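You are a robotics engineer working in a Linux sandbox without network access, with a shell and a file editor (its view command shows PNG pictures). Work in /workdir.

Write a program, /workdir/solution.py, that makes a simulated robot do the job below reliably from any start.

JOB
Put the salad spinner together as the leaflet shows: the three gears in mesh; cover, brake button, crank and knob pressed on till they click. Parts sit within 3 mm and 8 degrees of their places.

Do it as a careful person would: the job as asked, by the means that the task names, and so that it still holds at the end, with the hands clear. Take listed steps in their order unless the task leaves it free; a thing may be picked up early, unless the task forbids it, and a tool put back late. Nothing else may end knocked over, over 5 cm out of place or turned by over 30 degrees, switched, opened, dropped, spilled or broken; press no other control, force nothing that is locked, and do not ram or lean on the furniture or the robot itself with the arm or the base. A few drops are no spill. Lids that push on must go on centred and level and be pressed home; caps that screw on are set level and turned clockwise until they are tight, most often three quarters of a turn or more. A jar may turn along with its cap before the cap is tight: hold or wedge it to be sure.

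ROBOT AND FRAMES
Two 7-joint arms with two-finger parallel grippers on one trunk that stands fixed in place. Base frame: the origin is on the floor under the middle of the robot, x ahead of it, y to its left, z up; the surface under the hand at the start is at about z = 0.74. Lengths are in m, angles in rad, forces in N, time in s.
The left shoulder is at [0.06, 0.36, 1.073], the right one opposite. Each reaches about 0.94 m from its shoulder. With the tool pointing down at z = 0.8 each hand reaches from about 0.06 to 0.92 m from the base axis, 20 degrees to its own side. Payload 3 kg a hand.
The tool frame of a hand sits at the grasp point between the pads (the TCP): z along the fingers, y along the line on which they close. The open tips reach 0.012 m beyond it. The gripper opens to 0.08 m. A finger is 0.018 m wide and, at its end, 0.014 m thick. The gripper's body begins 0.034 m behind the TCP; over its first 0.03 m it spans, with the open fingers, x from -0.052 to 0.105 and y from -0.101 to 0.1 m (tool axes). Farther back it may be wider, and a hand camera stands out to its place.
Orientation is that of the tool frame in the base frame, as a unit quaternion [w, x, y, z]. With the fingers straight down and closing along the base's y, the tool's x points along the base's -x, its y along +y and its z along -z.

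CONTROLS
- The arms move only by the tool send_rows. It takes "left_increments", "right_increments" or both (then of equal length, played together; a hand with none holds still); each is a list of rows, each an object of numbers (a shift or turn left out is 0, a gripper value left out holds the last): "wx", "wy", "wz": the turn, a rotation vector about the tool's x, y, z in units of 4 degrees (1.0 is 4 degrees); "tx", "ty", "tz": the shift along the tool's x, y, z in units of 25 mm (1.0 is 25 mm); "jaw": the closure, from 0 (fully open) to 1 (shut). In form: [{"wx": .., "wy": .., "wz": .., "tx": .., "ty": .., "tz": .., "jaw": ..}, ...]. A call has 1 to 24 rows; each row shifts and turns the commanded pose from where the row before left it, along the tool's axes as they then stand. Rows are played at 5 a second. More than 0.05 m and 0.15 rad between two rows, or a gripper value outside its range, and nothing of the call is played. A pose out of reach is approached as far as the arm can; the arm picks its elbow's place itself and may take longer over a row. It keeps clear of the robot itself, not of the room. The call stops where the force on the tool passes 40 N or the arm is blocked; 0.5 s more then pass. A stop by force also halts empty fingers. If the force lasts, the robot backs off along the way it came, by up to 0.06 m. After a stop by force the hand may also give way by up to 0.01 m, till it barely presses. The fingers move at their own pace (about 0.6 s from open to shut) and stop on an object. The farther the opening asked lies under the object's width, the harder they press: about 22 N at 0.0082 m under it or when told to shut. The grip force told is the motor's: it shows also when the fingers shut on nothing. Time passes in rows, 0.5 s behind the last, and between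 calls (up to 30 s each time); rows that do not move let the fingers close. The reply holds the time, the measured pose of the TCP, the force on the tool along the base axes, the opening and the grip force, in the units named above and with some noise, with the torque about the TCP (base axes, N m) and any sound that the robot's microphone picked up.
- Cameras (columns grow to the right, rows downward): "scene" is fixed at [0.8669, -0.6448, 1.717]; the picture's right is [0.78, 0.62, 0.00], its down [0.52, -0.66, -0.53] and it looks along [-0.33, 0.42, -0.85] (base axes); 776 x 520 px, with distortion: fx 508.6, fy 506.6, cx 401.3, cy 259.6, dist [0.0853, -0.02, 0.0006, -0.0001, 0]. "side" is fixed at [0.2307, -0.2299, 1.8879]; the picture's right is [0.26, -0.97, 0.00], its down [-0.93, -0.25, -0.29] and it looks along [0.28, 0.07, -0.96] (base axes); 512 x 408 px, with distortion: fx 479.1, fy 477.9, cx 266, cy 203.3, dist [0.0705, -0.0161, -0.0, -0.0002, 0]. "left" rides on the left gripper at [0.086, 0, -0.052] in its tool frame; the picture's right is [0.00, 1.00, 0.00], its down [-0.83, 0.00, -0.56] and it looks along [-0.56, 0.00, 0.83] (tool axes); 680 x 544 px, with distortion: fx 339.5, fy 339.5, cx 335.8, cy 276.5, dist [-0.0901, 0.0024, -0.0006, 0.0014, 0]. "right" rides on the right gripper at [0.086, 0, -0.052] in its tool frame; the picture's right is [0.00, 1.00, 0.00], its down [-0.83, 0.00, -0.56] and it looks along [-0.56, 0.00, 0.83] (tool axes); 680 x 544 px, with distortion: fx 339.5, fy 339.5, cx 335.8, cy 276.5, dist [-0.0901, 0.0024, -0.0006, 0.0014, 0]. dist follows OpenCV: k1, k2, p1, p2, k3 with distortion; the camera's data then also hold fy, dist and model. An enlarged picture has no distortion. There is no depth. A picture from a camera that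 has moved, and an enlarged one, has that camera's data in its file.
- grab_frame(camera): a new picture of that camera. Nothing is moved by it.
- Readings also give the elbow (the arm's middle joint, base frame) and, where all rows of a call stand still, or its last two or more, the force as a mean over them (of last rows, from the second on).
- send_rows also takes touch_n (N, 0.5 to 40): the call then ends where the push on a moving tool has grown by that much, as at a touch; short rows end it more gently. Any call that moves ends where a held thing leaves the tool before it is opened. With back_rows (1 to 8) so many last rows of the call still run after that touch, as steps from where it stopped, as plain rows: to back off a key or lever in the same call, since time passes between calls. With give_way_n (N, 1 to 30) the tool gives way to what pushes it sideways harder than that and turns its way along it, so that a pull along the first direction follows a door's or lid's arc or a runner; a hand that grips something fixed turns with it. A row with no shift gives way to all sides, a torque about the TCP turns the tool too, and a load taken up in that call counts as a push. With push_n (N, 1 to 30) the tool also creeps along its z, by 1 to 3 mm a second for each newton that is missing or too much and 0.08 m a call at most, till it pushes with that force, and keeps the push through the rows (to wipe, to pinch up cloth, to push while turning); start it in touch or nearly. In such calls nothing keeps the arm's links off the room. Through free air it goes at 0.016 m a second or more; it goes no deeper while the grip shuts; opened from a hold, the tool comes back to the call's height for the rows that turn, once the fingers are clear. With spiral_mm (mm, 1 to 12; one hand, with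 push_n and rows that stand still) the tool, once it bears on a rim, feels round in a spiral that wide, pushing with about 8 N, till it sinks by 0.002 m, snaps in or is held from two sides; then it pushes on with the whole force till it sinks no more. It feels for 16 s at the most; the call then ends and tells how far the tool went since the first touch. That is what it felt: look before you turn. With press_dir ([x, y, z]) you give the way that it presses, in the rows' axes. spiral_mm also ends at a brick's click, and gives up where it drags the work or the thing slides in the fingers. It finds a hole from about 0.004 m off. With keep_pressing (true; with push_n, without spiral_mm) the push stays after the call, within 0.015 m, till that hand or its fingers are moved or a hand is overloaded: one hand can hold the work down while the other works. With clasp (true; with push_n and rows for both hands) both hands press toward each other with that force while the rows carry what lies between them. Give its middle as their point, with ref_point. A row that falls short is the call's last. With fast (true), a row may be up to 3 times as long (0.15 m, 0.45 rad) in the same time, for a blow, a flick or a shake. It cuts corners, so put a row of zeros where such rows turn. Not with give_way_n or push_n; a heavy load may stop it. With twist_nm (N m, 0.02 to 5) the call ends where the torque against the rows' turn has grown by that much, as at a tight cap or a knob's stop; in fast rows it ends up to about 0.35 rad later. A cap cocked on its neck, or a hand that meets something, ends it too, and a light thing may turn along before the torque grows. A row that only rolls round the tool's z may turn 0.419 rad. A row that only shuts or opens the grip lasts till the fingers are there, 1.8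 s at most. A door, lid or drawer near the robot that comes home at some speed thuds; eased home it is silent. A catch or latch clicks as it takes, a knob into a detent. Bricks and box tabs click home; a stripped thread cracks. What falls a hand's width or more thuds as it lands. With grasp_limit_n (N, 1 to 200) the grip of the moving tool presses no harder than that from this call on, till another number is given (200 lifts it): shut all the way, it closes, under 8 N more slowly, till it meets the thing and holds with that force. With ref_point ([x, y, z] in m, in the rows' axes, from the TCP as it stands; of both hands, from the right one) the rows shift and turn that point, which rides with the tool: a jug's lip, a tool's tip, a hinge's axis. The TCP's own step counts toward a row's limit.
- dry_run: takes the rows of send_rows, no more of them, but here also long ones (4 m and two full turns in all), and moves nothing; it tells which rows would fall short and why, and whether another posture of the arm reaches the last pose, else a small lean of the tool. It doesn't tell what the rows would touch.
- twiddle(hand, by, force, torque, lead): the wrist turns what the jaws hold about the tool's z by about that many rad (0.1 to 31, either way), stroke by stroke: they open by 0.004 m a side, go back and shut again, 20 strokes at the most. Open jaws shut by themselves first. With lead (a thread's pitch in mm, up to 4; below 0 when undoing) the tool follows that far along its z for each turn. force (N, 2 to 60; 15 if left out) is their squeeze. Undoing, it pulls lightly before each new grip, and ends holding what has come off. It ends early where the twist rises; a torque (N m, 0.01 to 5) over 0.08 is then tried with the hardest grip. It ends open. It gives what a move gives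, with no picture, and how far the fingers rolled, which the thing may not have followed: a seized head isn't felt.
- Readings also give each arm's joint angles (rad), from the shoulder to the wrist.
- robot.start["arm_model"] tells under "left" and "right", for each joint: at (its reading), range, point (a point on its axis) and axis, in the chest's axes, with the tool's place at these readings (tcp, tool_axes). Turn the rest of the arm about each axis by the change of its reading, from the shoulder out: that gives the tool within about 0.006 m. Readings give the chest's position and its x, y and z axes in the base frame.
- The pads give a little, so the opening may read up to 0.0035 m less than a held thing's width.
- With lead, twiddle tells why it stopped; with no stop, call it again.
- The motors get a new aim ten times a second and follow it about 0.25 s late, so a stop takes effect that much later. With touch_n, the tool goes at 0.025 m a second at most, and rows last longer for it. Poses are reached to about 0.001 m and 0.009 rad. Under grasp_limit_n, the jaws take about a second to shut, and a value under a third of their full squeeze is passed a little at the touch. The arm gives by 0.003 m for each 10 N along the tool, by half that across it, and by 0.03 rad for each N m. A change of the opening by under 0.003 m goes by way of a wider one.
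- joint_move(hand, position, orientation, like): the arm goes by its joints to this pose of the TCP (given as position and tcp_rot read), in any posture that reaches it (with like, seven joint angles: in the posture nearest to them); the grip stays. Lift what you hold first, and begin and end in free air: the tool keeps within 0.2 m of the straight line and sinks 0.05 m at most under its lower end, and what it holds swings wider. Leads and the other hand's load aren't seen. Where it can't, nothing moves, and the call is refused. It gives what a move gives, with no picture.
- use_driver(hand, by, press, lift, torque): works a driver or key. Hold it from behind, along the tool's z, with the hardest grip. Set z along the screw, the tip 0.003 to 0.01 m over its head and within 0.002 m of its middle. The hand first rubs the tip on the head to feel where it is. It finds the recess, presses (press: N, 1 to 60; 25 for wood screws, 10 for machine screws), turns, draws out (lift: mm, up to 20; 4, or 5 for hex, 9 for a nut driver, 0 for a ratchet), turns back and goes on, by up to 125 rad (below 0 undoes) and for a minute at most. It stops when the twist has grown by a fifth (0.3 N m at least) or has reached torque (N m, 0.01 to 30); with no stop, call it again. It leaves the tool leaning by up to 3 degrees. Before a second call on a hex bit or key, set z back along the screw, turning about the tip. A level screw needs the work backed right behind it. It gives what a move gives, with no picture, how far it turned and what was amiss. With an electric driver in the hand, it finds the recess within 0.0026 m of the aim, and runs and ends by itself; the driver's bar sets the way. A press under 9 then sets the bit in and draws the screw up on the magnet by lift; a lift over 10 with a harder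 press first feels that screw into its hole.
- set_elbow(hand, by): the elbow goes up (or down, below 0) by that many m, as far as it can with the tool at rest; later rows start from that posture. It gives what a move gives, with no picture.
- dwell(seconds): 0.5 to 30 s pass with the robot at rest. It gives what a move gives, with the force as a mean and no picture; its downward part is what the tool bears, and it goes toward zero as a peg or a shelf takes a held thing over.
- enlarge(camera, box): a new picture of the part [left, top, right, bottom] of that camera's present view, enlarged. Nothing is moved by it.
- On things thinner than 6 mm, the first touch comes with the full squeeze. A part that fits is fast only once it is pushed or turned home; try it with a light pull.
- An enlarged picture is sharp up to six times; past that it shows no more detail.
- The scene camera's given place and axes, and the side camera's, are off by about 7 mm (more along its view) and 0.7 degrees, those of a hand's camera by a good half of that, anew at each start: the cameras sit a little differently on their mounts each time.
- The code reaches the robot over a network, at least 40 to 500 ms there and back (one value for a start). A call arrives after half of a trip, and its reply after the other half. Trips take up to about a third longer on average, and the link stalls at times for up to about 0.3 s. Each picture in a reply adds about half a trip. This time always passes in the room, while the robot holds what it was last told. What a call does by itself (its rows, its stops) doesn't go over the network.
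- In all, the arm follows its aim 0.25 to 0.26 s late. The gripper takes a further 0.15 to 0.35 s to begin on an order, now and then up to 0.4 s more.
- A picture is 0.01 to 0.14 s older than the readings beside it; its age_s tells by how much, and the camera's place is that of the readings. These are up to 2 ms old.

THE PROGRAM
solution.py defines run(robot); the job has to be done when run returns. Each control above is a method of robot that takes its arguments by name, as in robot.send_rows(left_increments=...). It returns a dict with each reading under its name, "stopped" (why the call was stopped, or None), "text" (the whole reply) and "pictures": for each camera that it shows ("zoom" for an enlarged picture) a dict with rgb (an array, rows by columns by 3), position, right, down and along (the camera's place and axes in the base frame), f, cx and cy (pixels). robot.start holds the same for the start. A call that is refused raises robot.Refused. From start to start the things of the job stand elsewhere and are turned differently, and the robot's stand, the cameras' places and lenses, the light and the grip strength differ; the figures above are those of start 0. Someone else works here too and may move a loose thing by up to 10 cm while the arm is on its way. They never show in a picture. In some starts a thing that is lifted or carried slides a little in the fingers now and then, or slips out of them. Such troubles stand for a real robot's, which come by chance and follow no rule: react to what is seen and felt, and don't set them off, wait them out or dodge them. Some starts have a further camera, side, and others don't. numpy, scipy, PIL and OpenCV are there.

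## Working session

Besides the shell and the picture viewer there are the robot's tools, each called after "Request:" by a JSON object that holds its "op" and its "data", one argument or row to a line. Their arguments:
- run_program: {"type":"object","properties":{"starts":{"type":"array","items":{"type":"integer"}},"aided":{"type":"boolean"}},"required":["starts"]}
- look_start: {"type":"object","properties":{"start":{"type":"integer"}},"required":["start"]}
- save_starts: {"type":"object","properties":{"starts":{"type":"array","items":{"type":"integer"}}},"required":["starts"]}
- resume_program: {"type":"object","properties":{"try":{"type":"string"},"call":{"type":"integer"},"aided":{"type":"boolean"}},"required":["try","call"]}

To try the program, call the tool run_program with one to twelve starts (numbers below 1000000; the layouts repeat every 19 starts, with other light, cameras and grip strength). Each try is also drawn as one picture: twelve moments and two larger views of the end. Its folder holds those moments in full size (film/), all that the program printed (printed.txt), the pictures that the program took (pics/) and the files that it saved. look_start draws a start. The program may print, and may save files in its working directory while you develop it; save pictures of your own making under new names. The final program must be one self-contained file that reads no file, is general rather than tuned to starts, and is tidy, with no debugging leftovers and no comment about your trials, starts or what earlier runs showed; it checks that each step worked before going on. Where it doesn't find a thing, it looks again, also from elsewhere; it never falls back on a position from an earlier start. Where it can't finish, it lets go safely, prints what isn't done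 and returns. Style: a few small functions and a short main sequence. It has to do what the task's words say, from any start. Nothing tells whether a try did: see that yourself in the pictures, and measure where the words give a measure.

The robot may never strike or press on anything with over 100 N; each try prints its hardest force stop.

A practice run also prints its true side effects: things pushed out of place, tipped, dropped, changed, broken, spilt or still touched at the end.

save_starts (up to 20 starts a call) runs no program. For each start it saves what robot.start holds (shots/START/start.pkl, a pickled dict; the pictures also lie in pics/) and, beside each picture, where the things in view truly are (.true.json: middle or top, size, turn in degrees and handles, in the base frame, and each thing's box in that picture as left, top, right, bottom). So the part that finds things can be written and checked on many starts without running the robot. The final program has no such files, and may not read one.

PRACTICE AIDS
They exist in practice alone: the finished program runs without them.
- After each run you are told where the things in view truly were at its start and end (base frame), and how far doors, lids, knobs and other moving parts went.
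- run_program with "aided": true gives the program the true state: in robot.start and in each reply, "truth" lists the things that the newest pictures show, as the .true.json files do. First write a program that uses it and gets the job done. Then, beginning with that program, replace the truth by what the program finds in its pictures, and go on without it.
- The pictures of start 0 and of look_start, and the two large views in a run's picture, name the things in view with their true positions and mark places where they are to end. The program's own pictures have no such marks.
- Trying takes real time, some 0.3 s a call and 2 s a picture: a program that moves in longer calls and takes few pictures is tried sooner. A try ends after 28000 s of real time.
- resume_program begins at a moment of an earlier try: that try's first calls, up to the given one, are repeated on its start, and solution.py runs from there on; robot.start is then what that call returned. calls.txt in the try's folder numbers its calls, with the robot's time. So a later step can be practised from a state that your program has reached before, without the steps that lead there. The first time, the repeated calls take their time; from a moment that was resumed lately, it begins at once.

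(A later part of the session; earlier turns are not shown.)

View /workdir/runs/036_start1048/film.png

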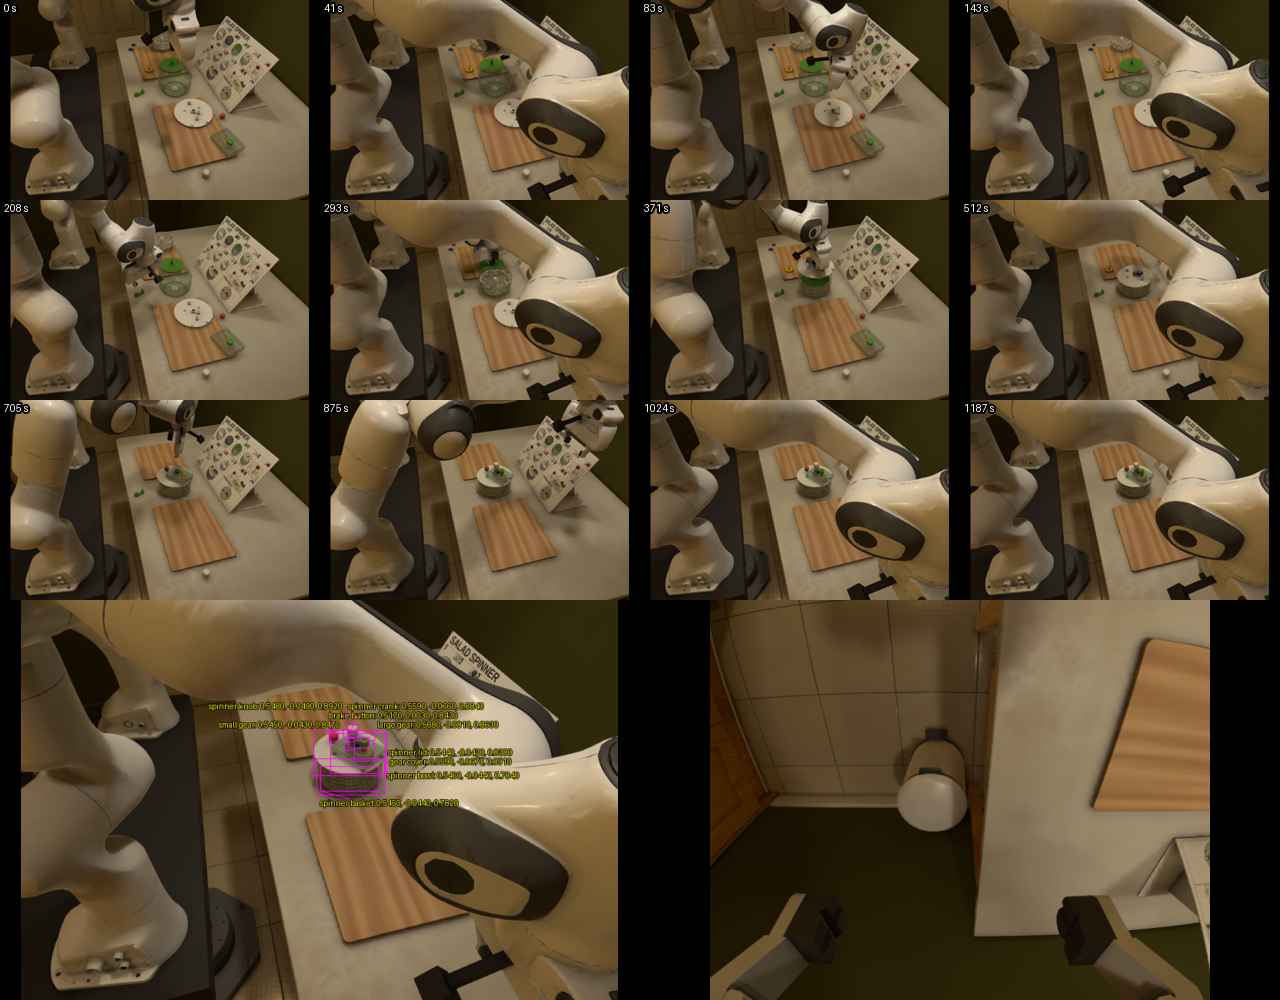

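```bash
cd /workdir && sed -n 612,760p solution.py; sed -n 878,1160p solution.py
```

```text
    """Shares of a move's way, one for each row; the move would take so many rows at full speed."""
    for count in itertools.count(1):
        steps = np.minimum(1, (np.minimum(np.arange(count), np.arange(count)[::-1]) + 1) / 3)
        if steps.sum() >= rows:
            return np.cumsum(steps) / steps.sum()


def viewpoint(point, heading, elevation, away):
    """The tool's pose from which its camera looks at the point."""
    T = pose(point, (0, 0, heading)) @ pitch(elevation - 55.79 * DEG) @ DOWN
    return T @ pose(-apply(MOUNT, (0, 0, away)))


class Arm:
    """One arm: its latest readings, its reach and its moves."""

    def __init__(self, robot, side):
        self.robot, self.side = robot, side
        self.sign = 1 if side == 'left' else -1
        self.shoulder = np.array(robot.start['chest position']) + robot.start['arm_model'][side]['point'][0]
        self.aside = pose((0.5, 0.72 * self.sign, TABLE + 0.31)) @ DOWN  # where it waits
        self.mount, self.grey, self.sounds = MOUNT, None, ''
        self.lens = robot.start['pictures'][side]
        self.read(robot.start)

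    def read(self, reply):
        w, x, y, z = reply[self.side + '_tcp_rot']
        self.tool = pose(reply[self.side + '_position'], Rotation.from_quat([x, y, z, w]).as_rotvec())
        self.opening = reply[self.side + '_opening']
        angles = reply[self.side + '_joint angles']
        self.wound, self.stretched = abs(angles[2]) > 75 * DEG, angles[3] < 25 * DEG
        self.flipped = abs(angles[4]) > 90 * DEG and angles[5] < -25 * DEG  # the wrist is bent the wrong way round
        self.force = np.array(reply.get(self.side + '_mean force', reply[self.side + '_wrist_force']))
        self.sounds += reply.get('heard') or ''

    def easy_heading(self, T):
        x, y, _ = T[:3, 3] - self.shoulder
        return np.arctan2(y, x) - self.sign * 45 * DEG

    def heading(self, T):
        """The tool's turn about the vertical, counted within the range that the wrist allows."""
        return self.easy_heading(T) + wrap(yaw_of(T @ DOWN) - self.easy_heading(T))

    def strain(self, T):
        """A cost that is near 0 for an easy pose and infinite for one out of reach."""
        z = T[:3, 2]
        flange = T[:3, 3] - 0.207 * z - self.shoulder
        wrist = flange - 0.088 * unit(flange - z * (flange @ z))
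        stretch, twist = np.linalg.norm(wrist), abs(self.heading(T) - self.easy_heading(T))
        if not 0.235 < stretch < 0.705 or twist > 150 * DEG:
            return np.inf
        forearm = np.arcsin(wrist[2] / stretch) - np.arccos((stretch ** 2 + 0.0476) / (0.7856 * stretch)) - 12 * DEG
        bend = forearm + np.arctan2(z[:2] @ -unit(wrist[:2]), -z[2]) + 90 * DEG
        if bend < -22 * DEG:
            return np.inf
        nearest_limit = max(0, (stretch - 0.62) / 0.06, (0.32 - stretch) / 0.06, -bend / (12 * DEG))
        return nearest_limit ** 2 + (twist / (110 * DEG)) ** 4

    def between(self, A, B, shares):
        """Poses on the straight way from A to B, which turns through the wrist's range."""
        ends = np.array([[*T[:3, 3], self.heading(T), *turn_of(spin(-self.heading(T)) @ T @ DOWN)] for T in (A, B)])
        steps = ends[0] + np.outer(shares, ends[1] - ends[0])
        return [pose(s[:3], (0, 0, s[3])) @ pose(turn=s[4:]) @ DOWN for s in steps]

    def rows(self, poses):
        steps = [inv(A) @ B for A, B in zip([self.tool, *poses], poses)]
        return [dict(zip(ROW, np.r_[S[:3, 3] / 0.025, turn_of(S) / (4 * DEG)].tolist())) for S in steps]

    def call(self, control, **arguments):
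        try:
            return getattr(self.robot, control)(**arguments)
        except self.robot.Refused as refusal:
            raise Setback(f'{control} was refused: {refusal}') from refusal

    def reaches(self, *goals):
        poses = [T for A, B in zip([self.tool, *goals], goals) for T in self.between(A, B, np.arange(1, 7) / 6)]
        return 'fall short' not in self.call('dry_run', **{self.side + '_increments': self.rows(poses)})['text']

    def send(self, rows, **options):
        """Plays the rows; tells whether they ran to their end."""
        for start in range(0, len(rows), 24):
            reply = self.call('send_rows', **{self.side + '_increments': rows[start:start + 24]}, **options)
            self.read(reply)
            if 'left the tool' in str(reply['stopped']):
                raise Setback('it slipped out of the fingers')
            if reply['stopped'] or self.flipped:
                return False
        return True

    def shares(self, A, B, speed):
        turn = abs(self.heading(B) - self.heading(A)) + angle_between(A[:3, 2], B[:3, 2])
        return eased(5 * max(distance(A, B) / speed, turn / min(0.7, 8 * speed)))

    def move(self, goal, speed=0.2, **options):
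        return self.send(self.rows(self.between(self.tool, goal, self.shares(self.tool, goal, speed))), **options)

    def settle(self, goal, within=0.4 * MM):
        """Small corrections till the measured pose is at the goal."""
        for _ in range(4):
            if distance(self.tool, goal) < within and angle_of(inv(goal) @ self.tool) < 0.4 * DEG:
                break
            self.move(goal, speed=0.01)

    def unwind(self, goal):
        """Returns to the usual posture, elbow up, with the tool at this pose."""
        x, y, z, w = Rotation.from_matrix(goal[:3, :3]).as_quat().tolist()
        with contextlib.suppress(Setback):
            self.read(self.call('joint_move', hand=self.side, position=goal[:3, 3].tolist(),
                                orientation=[w, x, y, z], like=[-0.5, 0.2, -0.2, 2.0, 0.0, 1.0, -0.7]))

    def unflip(self):
        """Turns a flipped wrist the right way round, on the way to a pose in free air."""
        for goal in (pose((*self.tool[:2, 3], TABLE + 0.35)) @ DOWN, rise(0.2) @ self.tool, self.aside):
            if self.flipped:
                self.unwind(goal)

    def draw_back(self):
        """Brings the hand a little nearer to the shoulder, on the level."""
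        self.move(pose(0.06 * unit((self.shoulder - self.tool[:3, 3]) * (1, 1, 0))) @ self.tool, 0.025, touch_n=5)

    def push(self, force, rows=STILL):
        """Presses straight down with this force while the rows play."""
        self.send(list(rows), push_n=force, press_dir=[float(x) for x in -self.tool[2, :3]])

    def open(self, width):
        self.send([{'jaw': float(np.clip(1 - width / 0.08, 0, 1))}])

    def picture(self, point, radius):
        """An enlarged picture of the ball with this middle and radius."""
        x, y, depth = apply(inv(self.tool @ self.mount), point)
        f, (height, width) = self.lens['f'], self.lens['rgb'].shape[:2]
        half = np.clip(f * radius * np.hypot(np.hypot(x, y), depth) / depth ** 2, height / 12, height / 2 - 1)
        half = half * np.array([width / height, 1])
        middle = self.lens['cx'] + f * x / depth, self.lens['cy'] + f * y / depth
        middle = np.clip(middle, half, (width, height) - half)
        reply = self.call('enlarge', camera=self.side, box=[int(v) for v in (*middle - half, *middle + half)])
        return View(reply['pictures']['zoom'], self)


# ---------------------------------------------------------------- the survey of the table

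CORNER, EXTENT, CELL = np.array([0.1, -0.85]), np.array([1.1, 1.7]), 2 * MM


def plan_view(view, height):
    """The picture redrawn as a map of the level plane at this height; rows run along x."""
    cells = np.float32([(100, 150), (750, 150), (750, 400), (100, 400)])
    pixels = view.project(np.c_[CORNER + CELL * cells[:, ::-1], np.full(4, height)]).astype(np.float32)
    size = tuple(int(n) for n in EXTENT[::-1] / CELL)
        return tuple(np.clip(np.rint((points[:, :2] - CORNER) / MM).astype(int), 0, np.array(self.fine.shape) - 1).T)

    def room(self, T, cloud, wide=False):
        """How far the cloud, at the pose T, could sink before it met something; wide: with 1 cm to spare all round."""
        points = apply(T, cloud)
        return (points[:, 2] - (self.wide if wide else self.fine)[self.cells(points)]).min()


class Bench:
    """The arms, and all that has been seen on the table."""

    def __init__(self, robot):
        self.arms = [Arm(robot, side) for side in ('left', 'right')]
        self.active = self.arms[0]
        self.views, self.boards, self.leaflet = [], [], None
        self.poses = {}  # of the parts whose places are known
        self.hints = {}  # where parts were last
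        self.stack = [BOWL]
        self.clicked = set()
        self.mishaps = []  # the tool's poses in holds that came to nothing
        self.slid = np.zeros(3)  # how far the spinner has been slid aside

    def clouds(self, without=()):
        """Points on all the known things."""
        clouds = [apply(T, part.shape.cloud) for part, T in self.poses.items() if part not in without]
        return clouds if self.leaflet is None else [*clouds, apply(self.leaflet, LEAFLET.cloud)]

    def relief(self, without=()):
        return Relief(self.boards, self.clouds(without))

    def outlying(self, step):
        """A map, in cells of this size, of how far each place lies outside the area where things have been seen."""
        known = np.array([*itertools.chain(*self.boards), *(hint[:2] for hint in self.hints.values())])
        outside = np.ones(np.rint(EXTENT / step).astype(int), np.uint8)
        if len(known):
            cv2.fillConvexPoly(outside, cv2.convexHull(np.int32((known - CORNER)[:, ::-1] / step)), 0)
        return step * cv2.distanceTransform(outside, cv2.DIST_L2, 5)

    def note(self, part, T):
        self.poses[part], self.hints[part] = T, apply(T, part.shape.middle)

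    def lose(self, part):
        """Forgets where the part was, and the survey that showed it there."""
        self.poses.pop(part, None)
        self.hints.pop(part, None)
        self.views = []

    def mishaps_at(self, T):
        return sum(distance(M, T) < 0.01 and angle_of(inv(M) @ T) < 20 * DEG for M in self.mishaps)

    def park(self, arm):
        if distance(arm.tool, arm.aside) > 0.02:
            self.travel(arm, arm.aside)
        if arm.wound:
            arm.unwind(arm.aside)

    def use(self, arm):
        """Gets this arm ready and the other out of its way."""
        for each in self.arms:
            if each is not arm or arm.wound:
                self.park(each)
        self.active = arm
        return arm

    def arms_for(self, *points):
        """The arms, first the one that reaches all these points best."""
        def stretch(arm):
            return [np.linalg.norm((point - arm.shoulder)[:2]) for point in points]
        return sorted(self.arms, key=lambda arm: (stretch(arm)[0] > 0.82, max(stretch(arm))))

    def travel(self, arm, goal, load=None):
        """Goes up, across and gently down to the goal. A load (points in the tool frame) is carried low."""
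        relief, start = self.relief(), arm.tool
        cloud = hand_cloud(round(arm.opening, 2), 1.0)
        relief.wide = np.maximum(relief.wide, TABLE + (0.08 if load is None else 0.035))
        if load is not None:
            cloud = np.concatenate([cloud, load[::5]])
        shares = np.r_[0, arm.shares(start, goal, 0.2)]
        steps = np.arange(0, len(shares) - 0.9, 0.25)
        way = arm.between(start, goal, np.interp(steps, range(len(shares)), shares))
        least = np.array([T[2, 3] - relief.room(T, cloud, wide=True) + (0.014 if load is None else 0.025) for T in way])
        heights = [(least - 0.025 * np.maximum(0, np.abs(steps - row) - 1)).max() for row in range(len(shares))]
        way = [rise(max(0, z - T[2, 3])) @ T for z, T in zip(heights, way[::4])]
        free = arm.send(arm.rows([*arm.between(start, way[0], arm.shares(start, way[0], 0.1)), *way[1:]]))
        if free and distance(way[-1], goal) > 3 * MM:
            arm.settle(way[-1], 2 * MM)
            free = arm.move(goal, 0.04, touch_n=5)
        if not free or distance(arm.tool, goal) > 0.02:
            if arm.stretched:
                arm.draw_back()
            arm.unflip()
            raise Setback('the way was blocked')

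    def look(self, arm, point, radius, target=None, shots=((65, 1), (48, 1))):
        """Enlarged pictures of the ball at this point from different sides, one for each (elevation, distance)."""
        relief, views = self.relief(without=[target]), []
        arm.unflip()
        if arm.opening < 0.075:
            arm.open(0.08)

        def cost(T):
            if arm.strain(T) == np.inf or relief.room(T, hand_cloud(0.08, 1.0), wide=True) < 0.02:
                return np.inf
            sight = unit((T @ MOUNT)[:3, 3] - point)
            hidden = relief.room(pose(point), np.outer(np.linspace(0.6 * radius, 0.2, 80), sight), wide=True) < 0
            alike = sum(max(0, 1 - angle_between(sight, view.T[:3, 3] - point) / (45 * DEG)) for view in views)
            return arm.strain(T) + 3 * hidden + 6 * alike + len(arm.shares(arm.tool, T, 0.2)) / 20

        for elevation, factor in shots:
            options, away = [], max(0.21, 2.3 * radius) * factor
            for heading, steeper, farther in itertools.product(range(-180, 180, 20), (-12, 0, 15), (1, 1.3, 1.7)):
                T = viewpoint(point, heading * DEG, (elevation + steeper) * DEG, away * farther)
                options.append((cost(T) + abs(steeper) / 10 + 3 * (farther - 1), T))
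            goal = next((T for price, T in sorted(options, key=first)[:10] if price < np.inf and arm.reaches(T)), None)
            if goal is None:
                raise Setback('there is no place to look from')
            self.travel(arm, goal)
            views.append(arm.picture(point, radius))
        return views


# ---------------------------------------------------------------- finding the parts

SURVEYS = (((0.38, 0.2, 0, 72), (0.66, 0.3, 0, 65), (0.44, 0.5, 0, 76)),  # the left camera's x, y, heading, elevation
           ((0.58, 0.14, -45, 80), (0.34, 0.32, -20, 85), (0.58, 0.56, 0, 85)))


def survey(bench, stations=SURVEYS[0]):
    """Wide pictures of the whole table from both hands."""
    bench.views = []
    for arm in map(bench.use, bench.arms):
        for x, y, heading, elevation in stations:
            goal = viewpoint((x, y * arm.sign, TABLE + 0.43), heading * arm.sign * DEG, elevation * DEG, 0)
            with contextlib.suppress(Setback):
                bench.travel(arm, goal)
            bench.views.append(arm.picture(apply(arm.tool @ MOUNT, (0, 0, 0.4)), 1))
        if arm.grey is None:
            arm.grey = np.median([table_chroma(view) for view in bench.views[-3:]], axis=0)


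def chart(bench):
    bench.boards, bench.leaflet = board_outlines(bench.views), leaflet_pose(bench.views)


def surveyed_spots(bench, part):
    """Where the survey shows something like the part: on the table, on a board, or on or against the spinner."""
    clutter = np.concatenate([np.zeros((0, 3)), *bench.clouds(without=[part])])[::3]
    likely = np.clip(1.1 - bench.outlying(CELL) / 0.25, 0.5, 1)
    levels = [(level, likely, clutter) for level in (TABLE, TABLE + BOARD)]
    if len(bench.stack) > 1:
        i, j = (bench.hints[BOWL][:2] - CORNER) / CELL
        near = cv2.circle(np.zeros(np.rint(EXTENT / CELL).astype(int)), (int(j), int(i)), int(0.18 / CELL), 0.9, -1)
        tops = [bench.poses[top][2, 3] + height for top, height in ((LID, 0.012), (COVER, 0.027)) if top in bench.stack]
        for level in tops or (TABLE + 0.05, TABLE + 0.08):
            levels.append((level, near, clutter[clutter[:, 2] > level + 0.01]))
    return likely_spots(part, bench.views, levels)


def places_to_look(bench, part):
    if part in bench.hints:
        yield bench.hints[part]
    elif bench.views:
        yield from surveyed_spots(bench, part)
    for stations in SURVEYS:
        survey(bench, stations)
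        yield from surveyed_spots(bench, part)


def find(bench, part):
    """Looks for the part from close by, where it was last and then wherever the surveys suggest; notes its pose."""
    best, most = None, SEEN
    for spot in places_to_look(bench, part):
        try:
            arm = bench.use(bench.arms_for(spot, bench.hints.get(BOWL, spot))[0])
            views = bench.look(arm, spot, part.shape.radius + 0.018, part)
            T, found = search(part, views, spot, upright=part is LID and LID in bench.stack)
        except Setback:
            continue
        taken = any(np.linalg.norm(apply(T, part.shape.middle) - bench.hints[other]) < 8 * MM
                    for other in bench.poses if other is not part and other.shape.radius < 0.04)
        if found > most and not taken:
            best, most = T, found
        if most > FAIR:
            break
    if best is None:
        raise Stuck(f'the {part.name} is nowhere to be seen')
    bench.note(part, best)
    return best


def calibrate(bench, arm):
    """Finds how the camera sits on the hand, from pictures of a large flat part at different tilts of the tool."""
    bench.use(arm)
    shots = (70, 1.6), (88, 1), (35, 1.1), (80, 1.1), (38, 1.1)
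    targets = [(part, spot) for part in (DISC, LID) for spot in surveyed_spots(bench, part)[:1]]
    for part, spot in sorted(targets, key=lambda target: np.linalg.norm(target[1] - arm.shoulder)):
        views = bench.look(arm, spot, part.shape.radius + 0.02, part, shots)
        T, _ = search(part, views[:1], spot)
        for reach in (0.02, 0.005, 0, 0):
            T, found = refine(part.shape, T, views, reach, calibrate=True)
        if found > SURE:
            bench.note(part, T)
            return
        arm.mount = MOUNT
    raise Stuck('the disc and the lid are not seen clearly')


def fit_among(bench, part, T, views, turned=False, **options):
    """Refines the part's pose where the other known parts may hide some of it. turned: it may have spun round."""
    own = [view.covers for view in views]
    for view in views:
        view.covers = view.covers + [(other.shape, P) for other, P in bench.poses.items() if other is not part]
    fit = polish(part.shape, T, views, **options)
    if turned:
        other = best_twin(part, T, views, **options)
        fit = other if other[1] > fit[1] + 0.04 and tilt_of(other[0]) < 10 * DEG else fit
    for view, covers in zip(views, own):
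        view.covers = covers
    return fit


def carrier(bench):
    """The part that shows best where the spinner stands."""
    return LID if LID in bench.stack else bench.stack[-1]


def move_stack(bench, motion):
    for part in bench.stack:
        bench.note(part, motion @ bench.poses[part])


def follow(bench, views, parts=()):
    """Brings the spinner's pose up to date, and the turns of these parts of it; tells whether it was seen."""
    top = carrier(bench)
    T, found = fit_among(bench, top, bench.poses[top], views, reach=8 * MM, doubt=(8, 8, 1, 1, 1, 10))
    if found < SEEN:
        return False
    move_stack(bench, T @ inv(bench.poses[top]))
    for part in parts:
        if part in bench.stack and part is not top:
            T, found = fit_among(bench, part, bench.poses[part], views, turned=True, doubt=(1, 1, 0.5, 3, 3, 15))
            if found > SEEN:
                bench.note(part, T)
    return True


def relocate(bench):
    """Finds the spinner anew. If its top part has been knocked off, that no longer counts as fitted."""
    top = carrier(bench)
    before = bench.poses[top]
    T = find(bench, top)
    if top in (BASKET, DISC) and (tilt_of(T) > 6 * DEG or abs(T[2, 3] - before[2, 3]) > 4 * MM):
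        print(f'{top.name}: it has been knocked off')
        bench.stack.remove(top)
    else:
        bench.note(top, before)
        move_stack(bench, T @ inv(before))


def seat_of(bench, part, turn):
    """The part's place on the spinner, with this one of its possible turns (degrees)."""
    base = bench.poses[part.base]
    if part.mate:
        mate, ratio, period = part.mate
        turn += wrap(ratio * yaw_of(inv(base) @ bench.poses[mate]) / DEG, period)
    return pose(apply(base, np.array(part.seat) * MM), (0, 0, yaw_of(base) + turn * DEG))


def in_place(bench, part):
    T = inv(bench.poses[part.base]) @ bench.poses[part]
    shift = T[:3, 3] / MM - part.seat
    play = 2.5 if LID in bench.stack else 4
    return part.base in bench.stack and np.hypot(*shift[:2]) < play and abs(shift[2]) < 2.5 and tilt_of(T) < 6 * DEG


def confirm(bench, part, views):
    """Tells whether the part is seen where it was left; forgets its pose if not."""
    T, found = fit_among(bench, part, bench.poses.pop(part), views, reach=5 * MM, doubt=(5, 5, 5, 8, 8, 15))
    if found > SEEN:
        bench.note(part, T)
    return found > SEEN
```

```bash
cd /workdir && python3 - <<'E'
import cv2,numpy as np
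d='runs/036_start1048/pics/'
ims=[]
for n in (477,480,485,494,495,504,515,519,522,525,528,530):
    im=cv2.imread(d+f'{n}_zoom.png'); im=cv2.resize(im,(400,320)); cv2.putText(im,str(n),(5,20),0,0.7,(0,255,255),2); ims.append(im)
cv2.imwrite('/tmp/m.png',np.vstack([np.hstack(ims[i:i+4]) for i in (0,4,8)]))
E
sed -n 425,470p runs/036_start1048/calls.txt | tr '\n' ';'; sed -n 1160,1200p solution.py; grep -n "KNOB\b" solution.py | head
```

```text
425 749.4 s send_rows;426 751.5 s send_rows;427 753.0 s send_rows;428 753.2 s dry_run;429 755.2 s send_rows;430 755.4 s enlarge;431 755.7 s dry_run;432 759.4 s send_rows;433 759.5 s enlarge;434 762.9 s dry_run;435 764.4 s send_rows;436 768.1 s send_rows;437 771.1 s send_rows;438 771.2 s enlarge;439 773.2 s send_rows;440 774.5 s send_rows;441 775.5 s send_rows;442 777.8 s send_rows;443 779.4 s send_rows;444 780.6 s send_rows;445 785.6 s send_rows;446 785.8 s enlarge;447 786.1 s enlarge;448 789.5 s send_rows;449 790.8 s send_rows;450 791.9 s send_rows;451 792.9 s send_rows;452 794.0 s send_rows;453 799.0 s send_rows;454 801.2 s send_rows;455 804.9 s send_rows;456 805.0 s enlarge;457 806.7 s dry_run;458 809.4 s send_rows;459 810.7 s send_rows;460 812.5 s send_rows;461 817.7 s send_rows;462 819.0 s send_rows;463 821.1 s send_rows;464 822.5 s send_rows;465 822.8 s dry_run;466 826.4 s send_rows;467 826.6 s enlarge;468 826.9 s dry_run;469 830.6 s send_rows;470 830.7 s enlarge;
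def last_look(bench, arm, part):
    """Forgets the pose of a part about to be taken, and sees that it is still there unless the spinner hides it."""
    T, point = bench.poses.pop(part), bench.hints[part]
    view = arm.picture(point, part.shape.radius + 0.006)
    view.covers += [(other.shape, bench.poses[other]) for other in bench.stack]
    if view.visible(point[None])[0]:
        seen, found = fit_among(bench, part, T, [view], reach=6 * MM, doubt=(3, 3, 1, 2, 2, 5))
        if found < SEEN:
            bench.lose(part)
        if found < SEEN or distance(seen, T) > 2.5 * MM:
            raise Setback('it is no longer where it was seen')


def lies_over(bench, part, point):
    """Looks for a large part that has been lost; tells whether it has come to lie over this point of the spinner."""
    if part in bench.poses or LID in bench.stack:
        return False
    bench.hints.setdefault(part, point)
    return np.linalg.norm((find(bench, part)[:3, 3] - point)[:2]) < 0.12


def inspect(bench, part):
    """Looks at the spinner, and at the part if it was left on it."""
    point = apply(seat_of(bench, part, 0), part.shape.middle)
    left_there = part in bench.poses and np.linalg.norm(bench.hints[part] - point) < 0.04
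    arm = bench.active if left_there else bench.use(bench.arms_for(point)[0])
    views = bench.look(arm, point, 0.07 if LID in bench.stack else 0.105, part)
    if left_there and LID not in bench.stack and confirm(bench, part, views):
        return  # it hides the rest
    if not follow(bench, views, (part.base,)):
        if lies_over(bench, part, point):
            return
        relocate(bench)
    if left_there and part in bench.poses:
        confirm(bench, part, views)


# ---------------------------------------------------------------- choosing how to hold a part and where to put it

@dataclass
324:KNOB = Part(
332:STEPS = BASKET, DISC, LID, SMALL, IDLER, LARGE, COVER, BUTTON, CRANK, KNOB
1555:    for part in (DISC, LID, BASKET, LARGE, IDLER, BUTTON, SMALL, COVER, CRANK, KNOB):
1604:        for part in (COVER, BUTTON, CRANK, KNOB):
```

View /tmp/m.png

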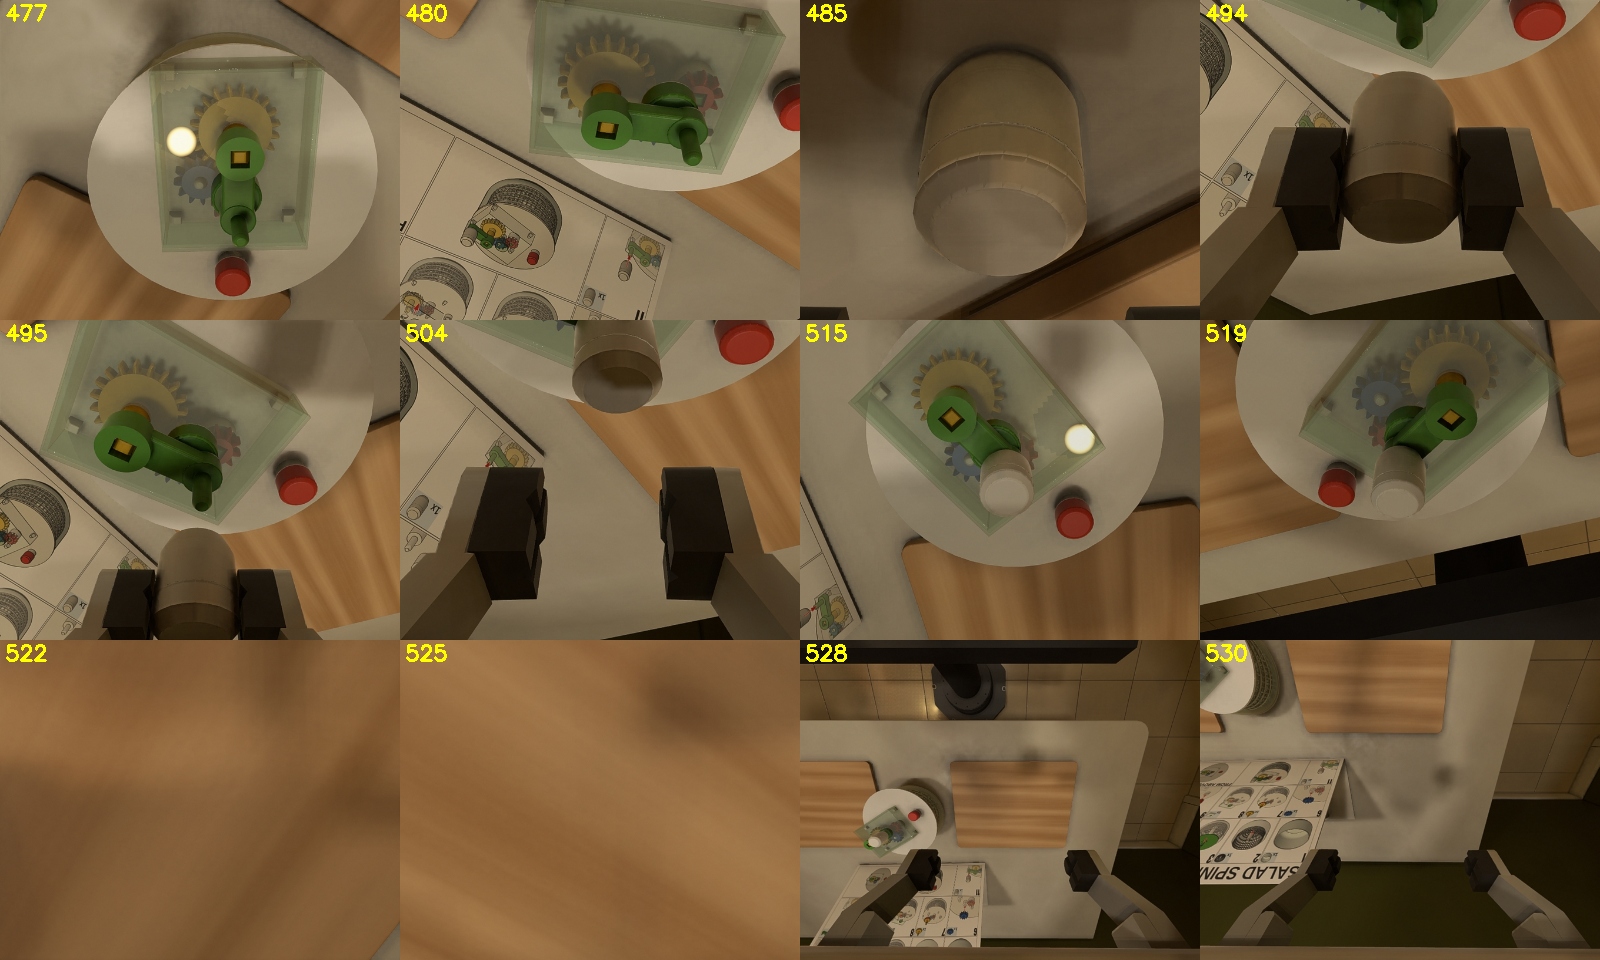

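```bash
cd /workdir && cat > solution.py <<'E'
def run(robot):
    print(robot.start['text'][:1500])
    print({k: v for k, v in robot.start.items() if k in ('heard', 'stopped')})
E
tail -75 runs/036_start1046/calls.txt | head -5; grep -n "" runs/036_start1046/calls.txt | sed -n 215,262p | cut -d: -f2 | tr '\n' ';'
```

```text
262 473.5 s send_rows
263 474.8 s send_rows
264 477.8 s send_rows
265 477.9 s enlarge
266 479.8 s send_rows
215 396.2 s send_rows;216 396.4 s dry_run;217 398.6 s send_rows;218 398.7 s enlarge;219 398.9 s dry_run;220 402.5 s send_rows;221 402.6 s enlarge;222 409.1 s send_rows;223 409.3 s dry_run;224 410.8 s send_rows;225 414.3 s send_rows;226 415.4 s send_rows;227 416.6 s send_rows;228 417.8 s send_rows;229 421.0 s send_rows;230 421.1 s enlarge;231 422.9 s send_rows;232 424.1 s send_rows;233 425.4 s send_rows;234 426.6 s send_rows;235 427.6 s send_rows;236 430.0 s send_rows;237 431.6 s send_rows;238 432.8 s send_rows;239 436.9 s send_rows;240 437.0 s enlarge;241 437.3 s enlarge;242 440.1 s send_rows;243 441.3 s send_rows;244 442.5 s send_rows;245 443.6 s send_rows;246 444.8 s send_rows;247 448.6 s send_rows;248 450.8 s send_rows;249 451.8 s send_rows;250 453.1 s send_rows;251 455.1 s send_rows;252 456.7 s send_rows;253 456.8 s dry_run;254 458.6 s send_rows;255 458.7 s enlarge;256 458.9 s dry_run;257 462.5 s send_rows;258 462.6 s enlarge;259 465.9 s dry_run;260 467.8 s send_rows;261 471.7 s send_rows;262 473.5 s send_rows;
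```

Request:
{"op": "resume_program", "data": {
  "try": "036_start1048",
  "call": 454
}}

```text
start 1048: the program ran to its end; ended at 801 s after 0 calls; force stops 1, the hardest at 40 N; side effects: spinner knob is still touched; picture: runs/037_start1048/film.png
truly, at the start (base frame, m): spinner bowl middle [0.546, -0.044, 0.784], turned -89.0 degrees; spinner basket middle [0.584, 0.362, 0.786], turned -132.0 degrees; drive disc middle [0.584, 0.141, 0.775], turned -90.0 degrees; spinner lid middle [0.575, -0.237, 0.768], turned -90.0 degrees; small gear middle [0.412, 0.449, 0.744], turned -47.0 degrees; idler gear middle [0.385, 0.397, 0.745], turned 89.0 degrees; large gear middle [0.451, 0.133, 0.772], turned -144.0 degrees; gear cover middle [0.645, -0.428, 0.771], turned 104.0 degrees; brake button middle [0.696, -0.287, 0.751], turned -25.0 degrees; spinner crank middle [0.363, -0.033, 0.753], turned 19.0 degrees; spinner knob middle [0.518, -0.522, 0.754], turned -57.0 degrees; prep board middle [0.533, -0.316, 0.746], turned -90.0 degrees; prep board middle [0.534, 0.231, 0.746], turned -90.0 degrees; spinner leaflet middle [0.828, -0.062, 0.873], turned -89.0 degrees
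truly, at the end (base frame, m): spinner bowl middle [0.546, -0.044, 0.784], turned -89.0 degrees; spinner basket middle [0.545, -0.044, 0.782], turned -119.0 degrees; drive disc middle [0.545, -0.044, 0.829], turned -58.0 degrees; spinner lid middle [0.545, -0.044, 0.838], turned -59.0 degrees; small gear middle [0.545, -0.043, 0.847], turned -58.0 degrees; idler gear middle [0.569, -0.048, 0.847], turned 91.0 degrees; large gear middle [0.569, -0.082, 0.862], turned -150.0 degrees; gear cover middle [0.559, -0.068, 0.851], turned -59.0 degrees; brake button middle [0.517, 0.003, 0.843], turned 33.0 degrees; spinner crank middle [0.56, -0.067, 0.884], turned 121.0 degrees; spinner knob middle [0.55, -0.05, 0.893], turned -41.0 degrees; spinner leaflet middle [0.828, -0.062, 0.873], turned -89.0 degrees; prep board middle [0.533, -0.316, 0.746], turned -90.0 degrees; prep board middle [0.534, 0.231, 0.746], turned -90.0 degrees
clock: 801.2
left_position: [0.4972, 0.7199, 1.0476]
left_tcp_rot: [-0.002, -0.003, 1.0, -0.003]
left_wrist_force: [1.1, 0.1, 0.1]
left_mean force: [-0.04, 0.02, -0.08]
left_ft_torque: [0.02, -0.02, -0.01]
left_opening: 0.0801
left_finger_force: 0.0
left_joint angles: [-0.387, 0.086, -0.309, 2.028, 0.033, 1.038, -0.707]
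left_elbow: [0.1483, 0.4221, 1.3802]
right_position: [0.5495, -0.0514, 0.8972]
right_tcp_rot: [0.006, -0.513, 0.858, 0.003]
right_wrist_force: [-0.2, 0.5, 1.1]
right_mean force: [-0.45, 0.67, 1.44]
right_ft_torque: [0.02, 0.02, -0.01]
right_opening: 0.0241
right_finger_force: 1.3
right_joint angles: [0.209, 0.349, 0.356, 2.119, -0.182, 0.691, -0.394]
right_elbow: [0.2344, -0.2955, 1.3449]
right joints allow a turn about the tool's z of: [2.618, -3.84]
chest position: [-0.0, 0.0001, 1.073]
chest axes: [[1.0, 0.0, 0.0], [0.0, 1.0, 0.0], [0.0, 0.0, 1.0]]
heard: snap
stops so far: 1, the hardest at 40 N
{'stopped': None, 'heard': 'snap'}
```

View /workdir/runs/036_start1046/film.png

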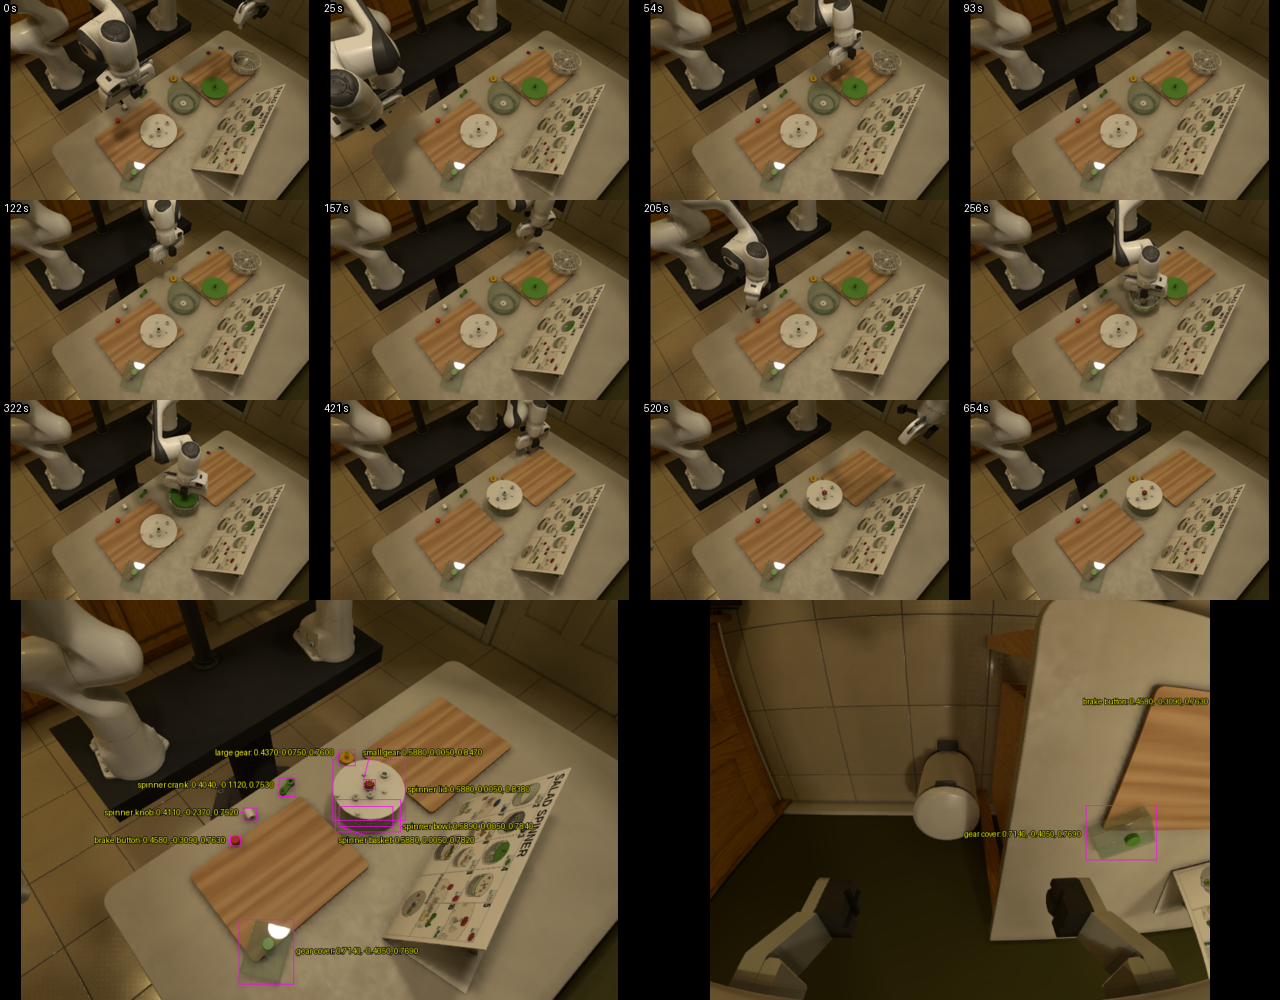

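```bash
cd /workdir && cp v/sol_run36.py solution.py && cat ed.py | head -30; grep -n "def send" -A12 src/e_arm*; grep -n "def open" -A3 src/e_arm*; sed -n 562,606p solution.py; grep -n "^class View" -A32 solution.py; grep -n "^SEEN\|SURE =\|FAIR" solution.py | head -3
```

```text
def sub(f,a,b):
    f='/workdir/src/'+f+'.py' if '.' not in f else f
    s=open(f).read(); assert s.count(a)==1,(f,s.count(a),a); open(f,'w').write(s.replace(a,b))
def between(f,a,b,new):
    f='/workdir/src/'+f+'.py' if '.' not in f else f
    s=open(f).read(); i=s.index(a); j=s.index(b,i) if b else len(s); open(f,'w').write(s[:i]+new+s[j:])
112:    def send(self, rows, **options):
113-        """Plays the rows; tells whether they ran to their end."""
114-        for start in range(0, len(rows), 24):
115-            reply = self.call('send_rows', **{self.side + '_increments': rows[start:start + 24]}, **options)
116-            self.read(reply)
117-            if 'left the tool' in str(reply['stopped']):
118-                raise Setback('it slipped out of the fingers')
119-            if reply['stopped'] or self.flipped:
120-                return False
121-        return True
122-
123-    def shares(self, A, B, speed):
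124-        turn = abs(self.heading(B) - self.heading(A)) + angle_between(A[:3, 2], B[:3, 2])
158:    def open(self, width):
159-        self.send([{'jaw': float(np.clip(1 - width / 0.08, 0, 1))}])
160-
161-    def picture(self, point, radius):
    return max((polish(part.shape, T, views, **options) for _, T in twins[:2]), key=second)


def search(part, views, spot, upright=False):
    """Finds a part's pose near a spot with no guess of its turn; returns it with the share of edges found."""
    shape = part.shape
    grain = 0.7 * MM + shape.radius / 50
    fits = []
    for tilt in (tilt * DEG for tilt in TILTS if tilt <= (0 if upright else part.most_tilt)):
        slid = [slide(shape, T, views, max(0.025, 0.6 * shape.radius), grain) for T in guesses(part, tilt, spot)]
        for _, T in sorted(slid, key=first, reverse=True)[:2]:
            fits.append(best_twin(part, polish(shape, T, views)[0], views))
        if max(found for _, found in fits) > SURE:
            break
    return max(fits, key=second)


# ---------------------------------------------------------------- the arms

DOWN = pitch(np.pi)
MOUNT = pose((0.086, 0, -0.052), (0, -34.21 * DEG, 0)) @ spin(90 * DEG)  # the camera in the tool frame
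PAD = 3.5 * MM  # the pads' middle lies so far beyond the TCP
ROW, STILL = ('tx', 'ty', 'tz', 'wx', 'wy', 'wz'), ({},) * 8


def fingers(opening, spare):
    """Both fingers as solids in the tool frame, drawn wider by spare (mm)."""
    g = opening / 2 / MM
    outlines = [SQUARE * (half + spare, (thick + spare) / 2) + (0, g + (thick + spare) / 2)
                for half, thick in ((10.5, 29), (10.5, 28), (9, 15))]
    return [loft(outlines, (-36, -19, 12), turn=turn) for turn in (0, np.pi)]


@functools.lru_cache
def hand_cloud(opening, spare=0.0):
    """Points on the hand in the tool frame; it is drawn wider by spare (mm), and by thrice that behind the fingers."""
    def solid(*sections):
        outlines = [SQUARE * (np.array([(x1 - x0) / 2, y]) + 3 * spare) + ((x0 + x1) / 2, 0)
                    for x0, x1, y, _ in sections]
        return loft(outlines, [z + 2 * spare for *_, z in sections])

    body = solid((-38, 38, 102, -150), (-25, 25, 102, -105), (-20, 20, 101, -35))
    box = solid((-52, 0, 19, -86), (-52, 0, 19, -45))
    camera = solid((20, 100, 16, -92), (68, 110, 16, -66), (91, 102, 16, -50))
    wrist = lathe([(-280, 48 + 3 * spare), (-108, 48 + 3 * spare)], sides=16)
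344:class View:
345-    """A hand camera's picture. Its pose follows the arm's calibration of the camera's mount."""
346-
347-    def __init__(self, picture, arm):
348-        self.rgb = np.ascontiguousarray(picture['rgb'])
349-        self.f, self.centre = picture['f'], np.array([picture['cx'], picture['cy']])
350-        self.size = np.array(self.rgb.shape[1::-1])
351-        self.image = np.log(cv2.GaussianBlur(self.rgb.astype(np.float32), (0, 0), 1.0) + 20)
352-        self.edges = edge_field(self.image, 0.0035)
353-        self.arm, self.tool = arm, arm.tool.copy()
354-        axes = np.column_stack([picture[k] for k in ('right', 'down', 'along')])
355-        self.tool[:3, :3] = Rotation.from_matrix(axes @ MOUNT[:3, :3].T).as_matrix()
356-        self.covers = [(Shape(fingers(arm.opening - MM, 0.8), step=50), self.tool)]
357-        self.fields = {}
358-
359-    @property
360-    def T(self):
361-        return self.tool @ self.arm.mount
362-
363-    def project(self, points):
364-        local = apply(inv(self.T), points)
365-        return self.centre + self.f * local[..., :2] / np.maximum(local[..., 2:], 1e-3)
366-
367-    def ray(self, pixels):
368-        flat = (np.asarray(pixels, float) - self.centre) / self.f
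369-        return np.concatenate([flat, np.ones_like(flat[..., :1])], -1) @ self.T[:3, :3].T
370-
371-    def on_plane(self, pixels, height):
372-        rays = self.ray(pixels)
373-        return self.T[:3, 3] + rays * (height - self.T[2, 3]) / np.minimum(rays[..., 2:], -1e-3)
374-
375-    def inside(self, pixels, margin=3):
376-        return ((pixels > margin) & (pixels < self.size - 1 - margin)).all(-1)
339:SURE, FAIR, SEEN = 0.46, 0.42, 0.33  # shares of a model's edges that a good, a fair and a passable fit find
1060:        if most > FAIR:
```

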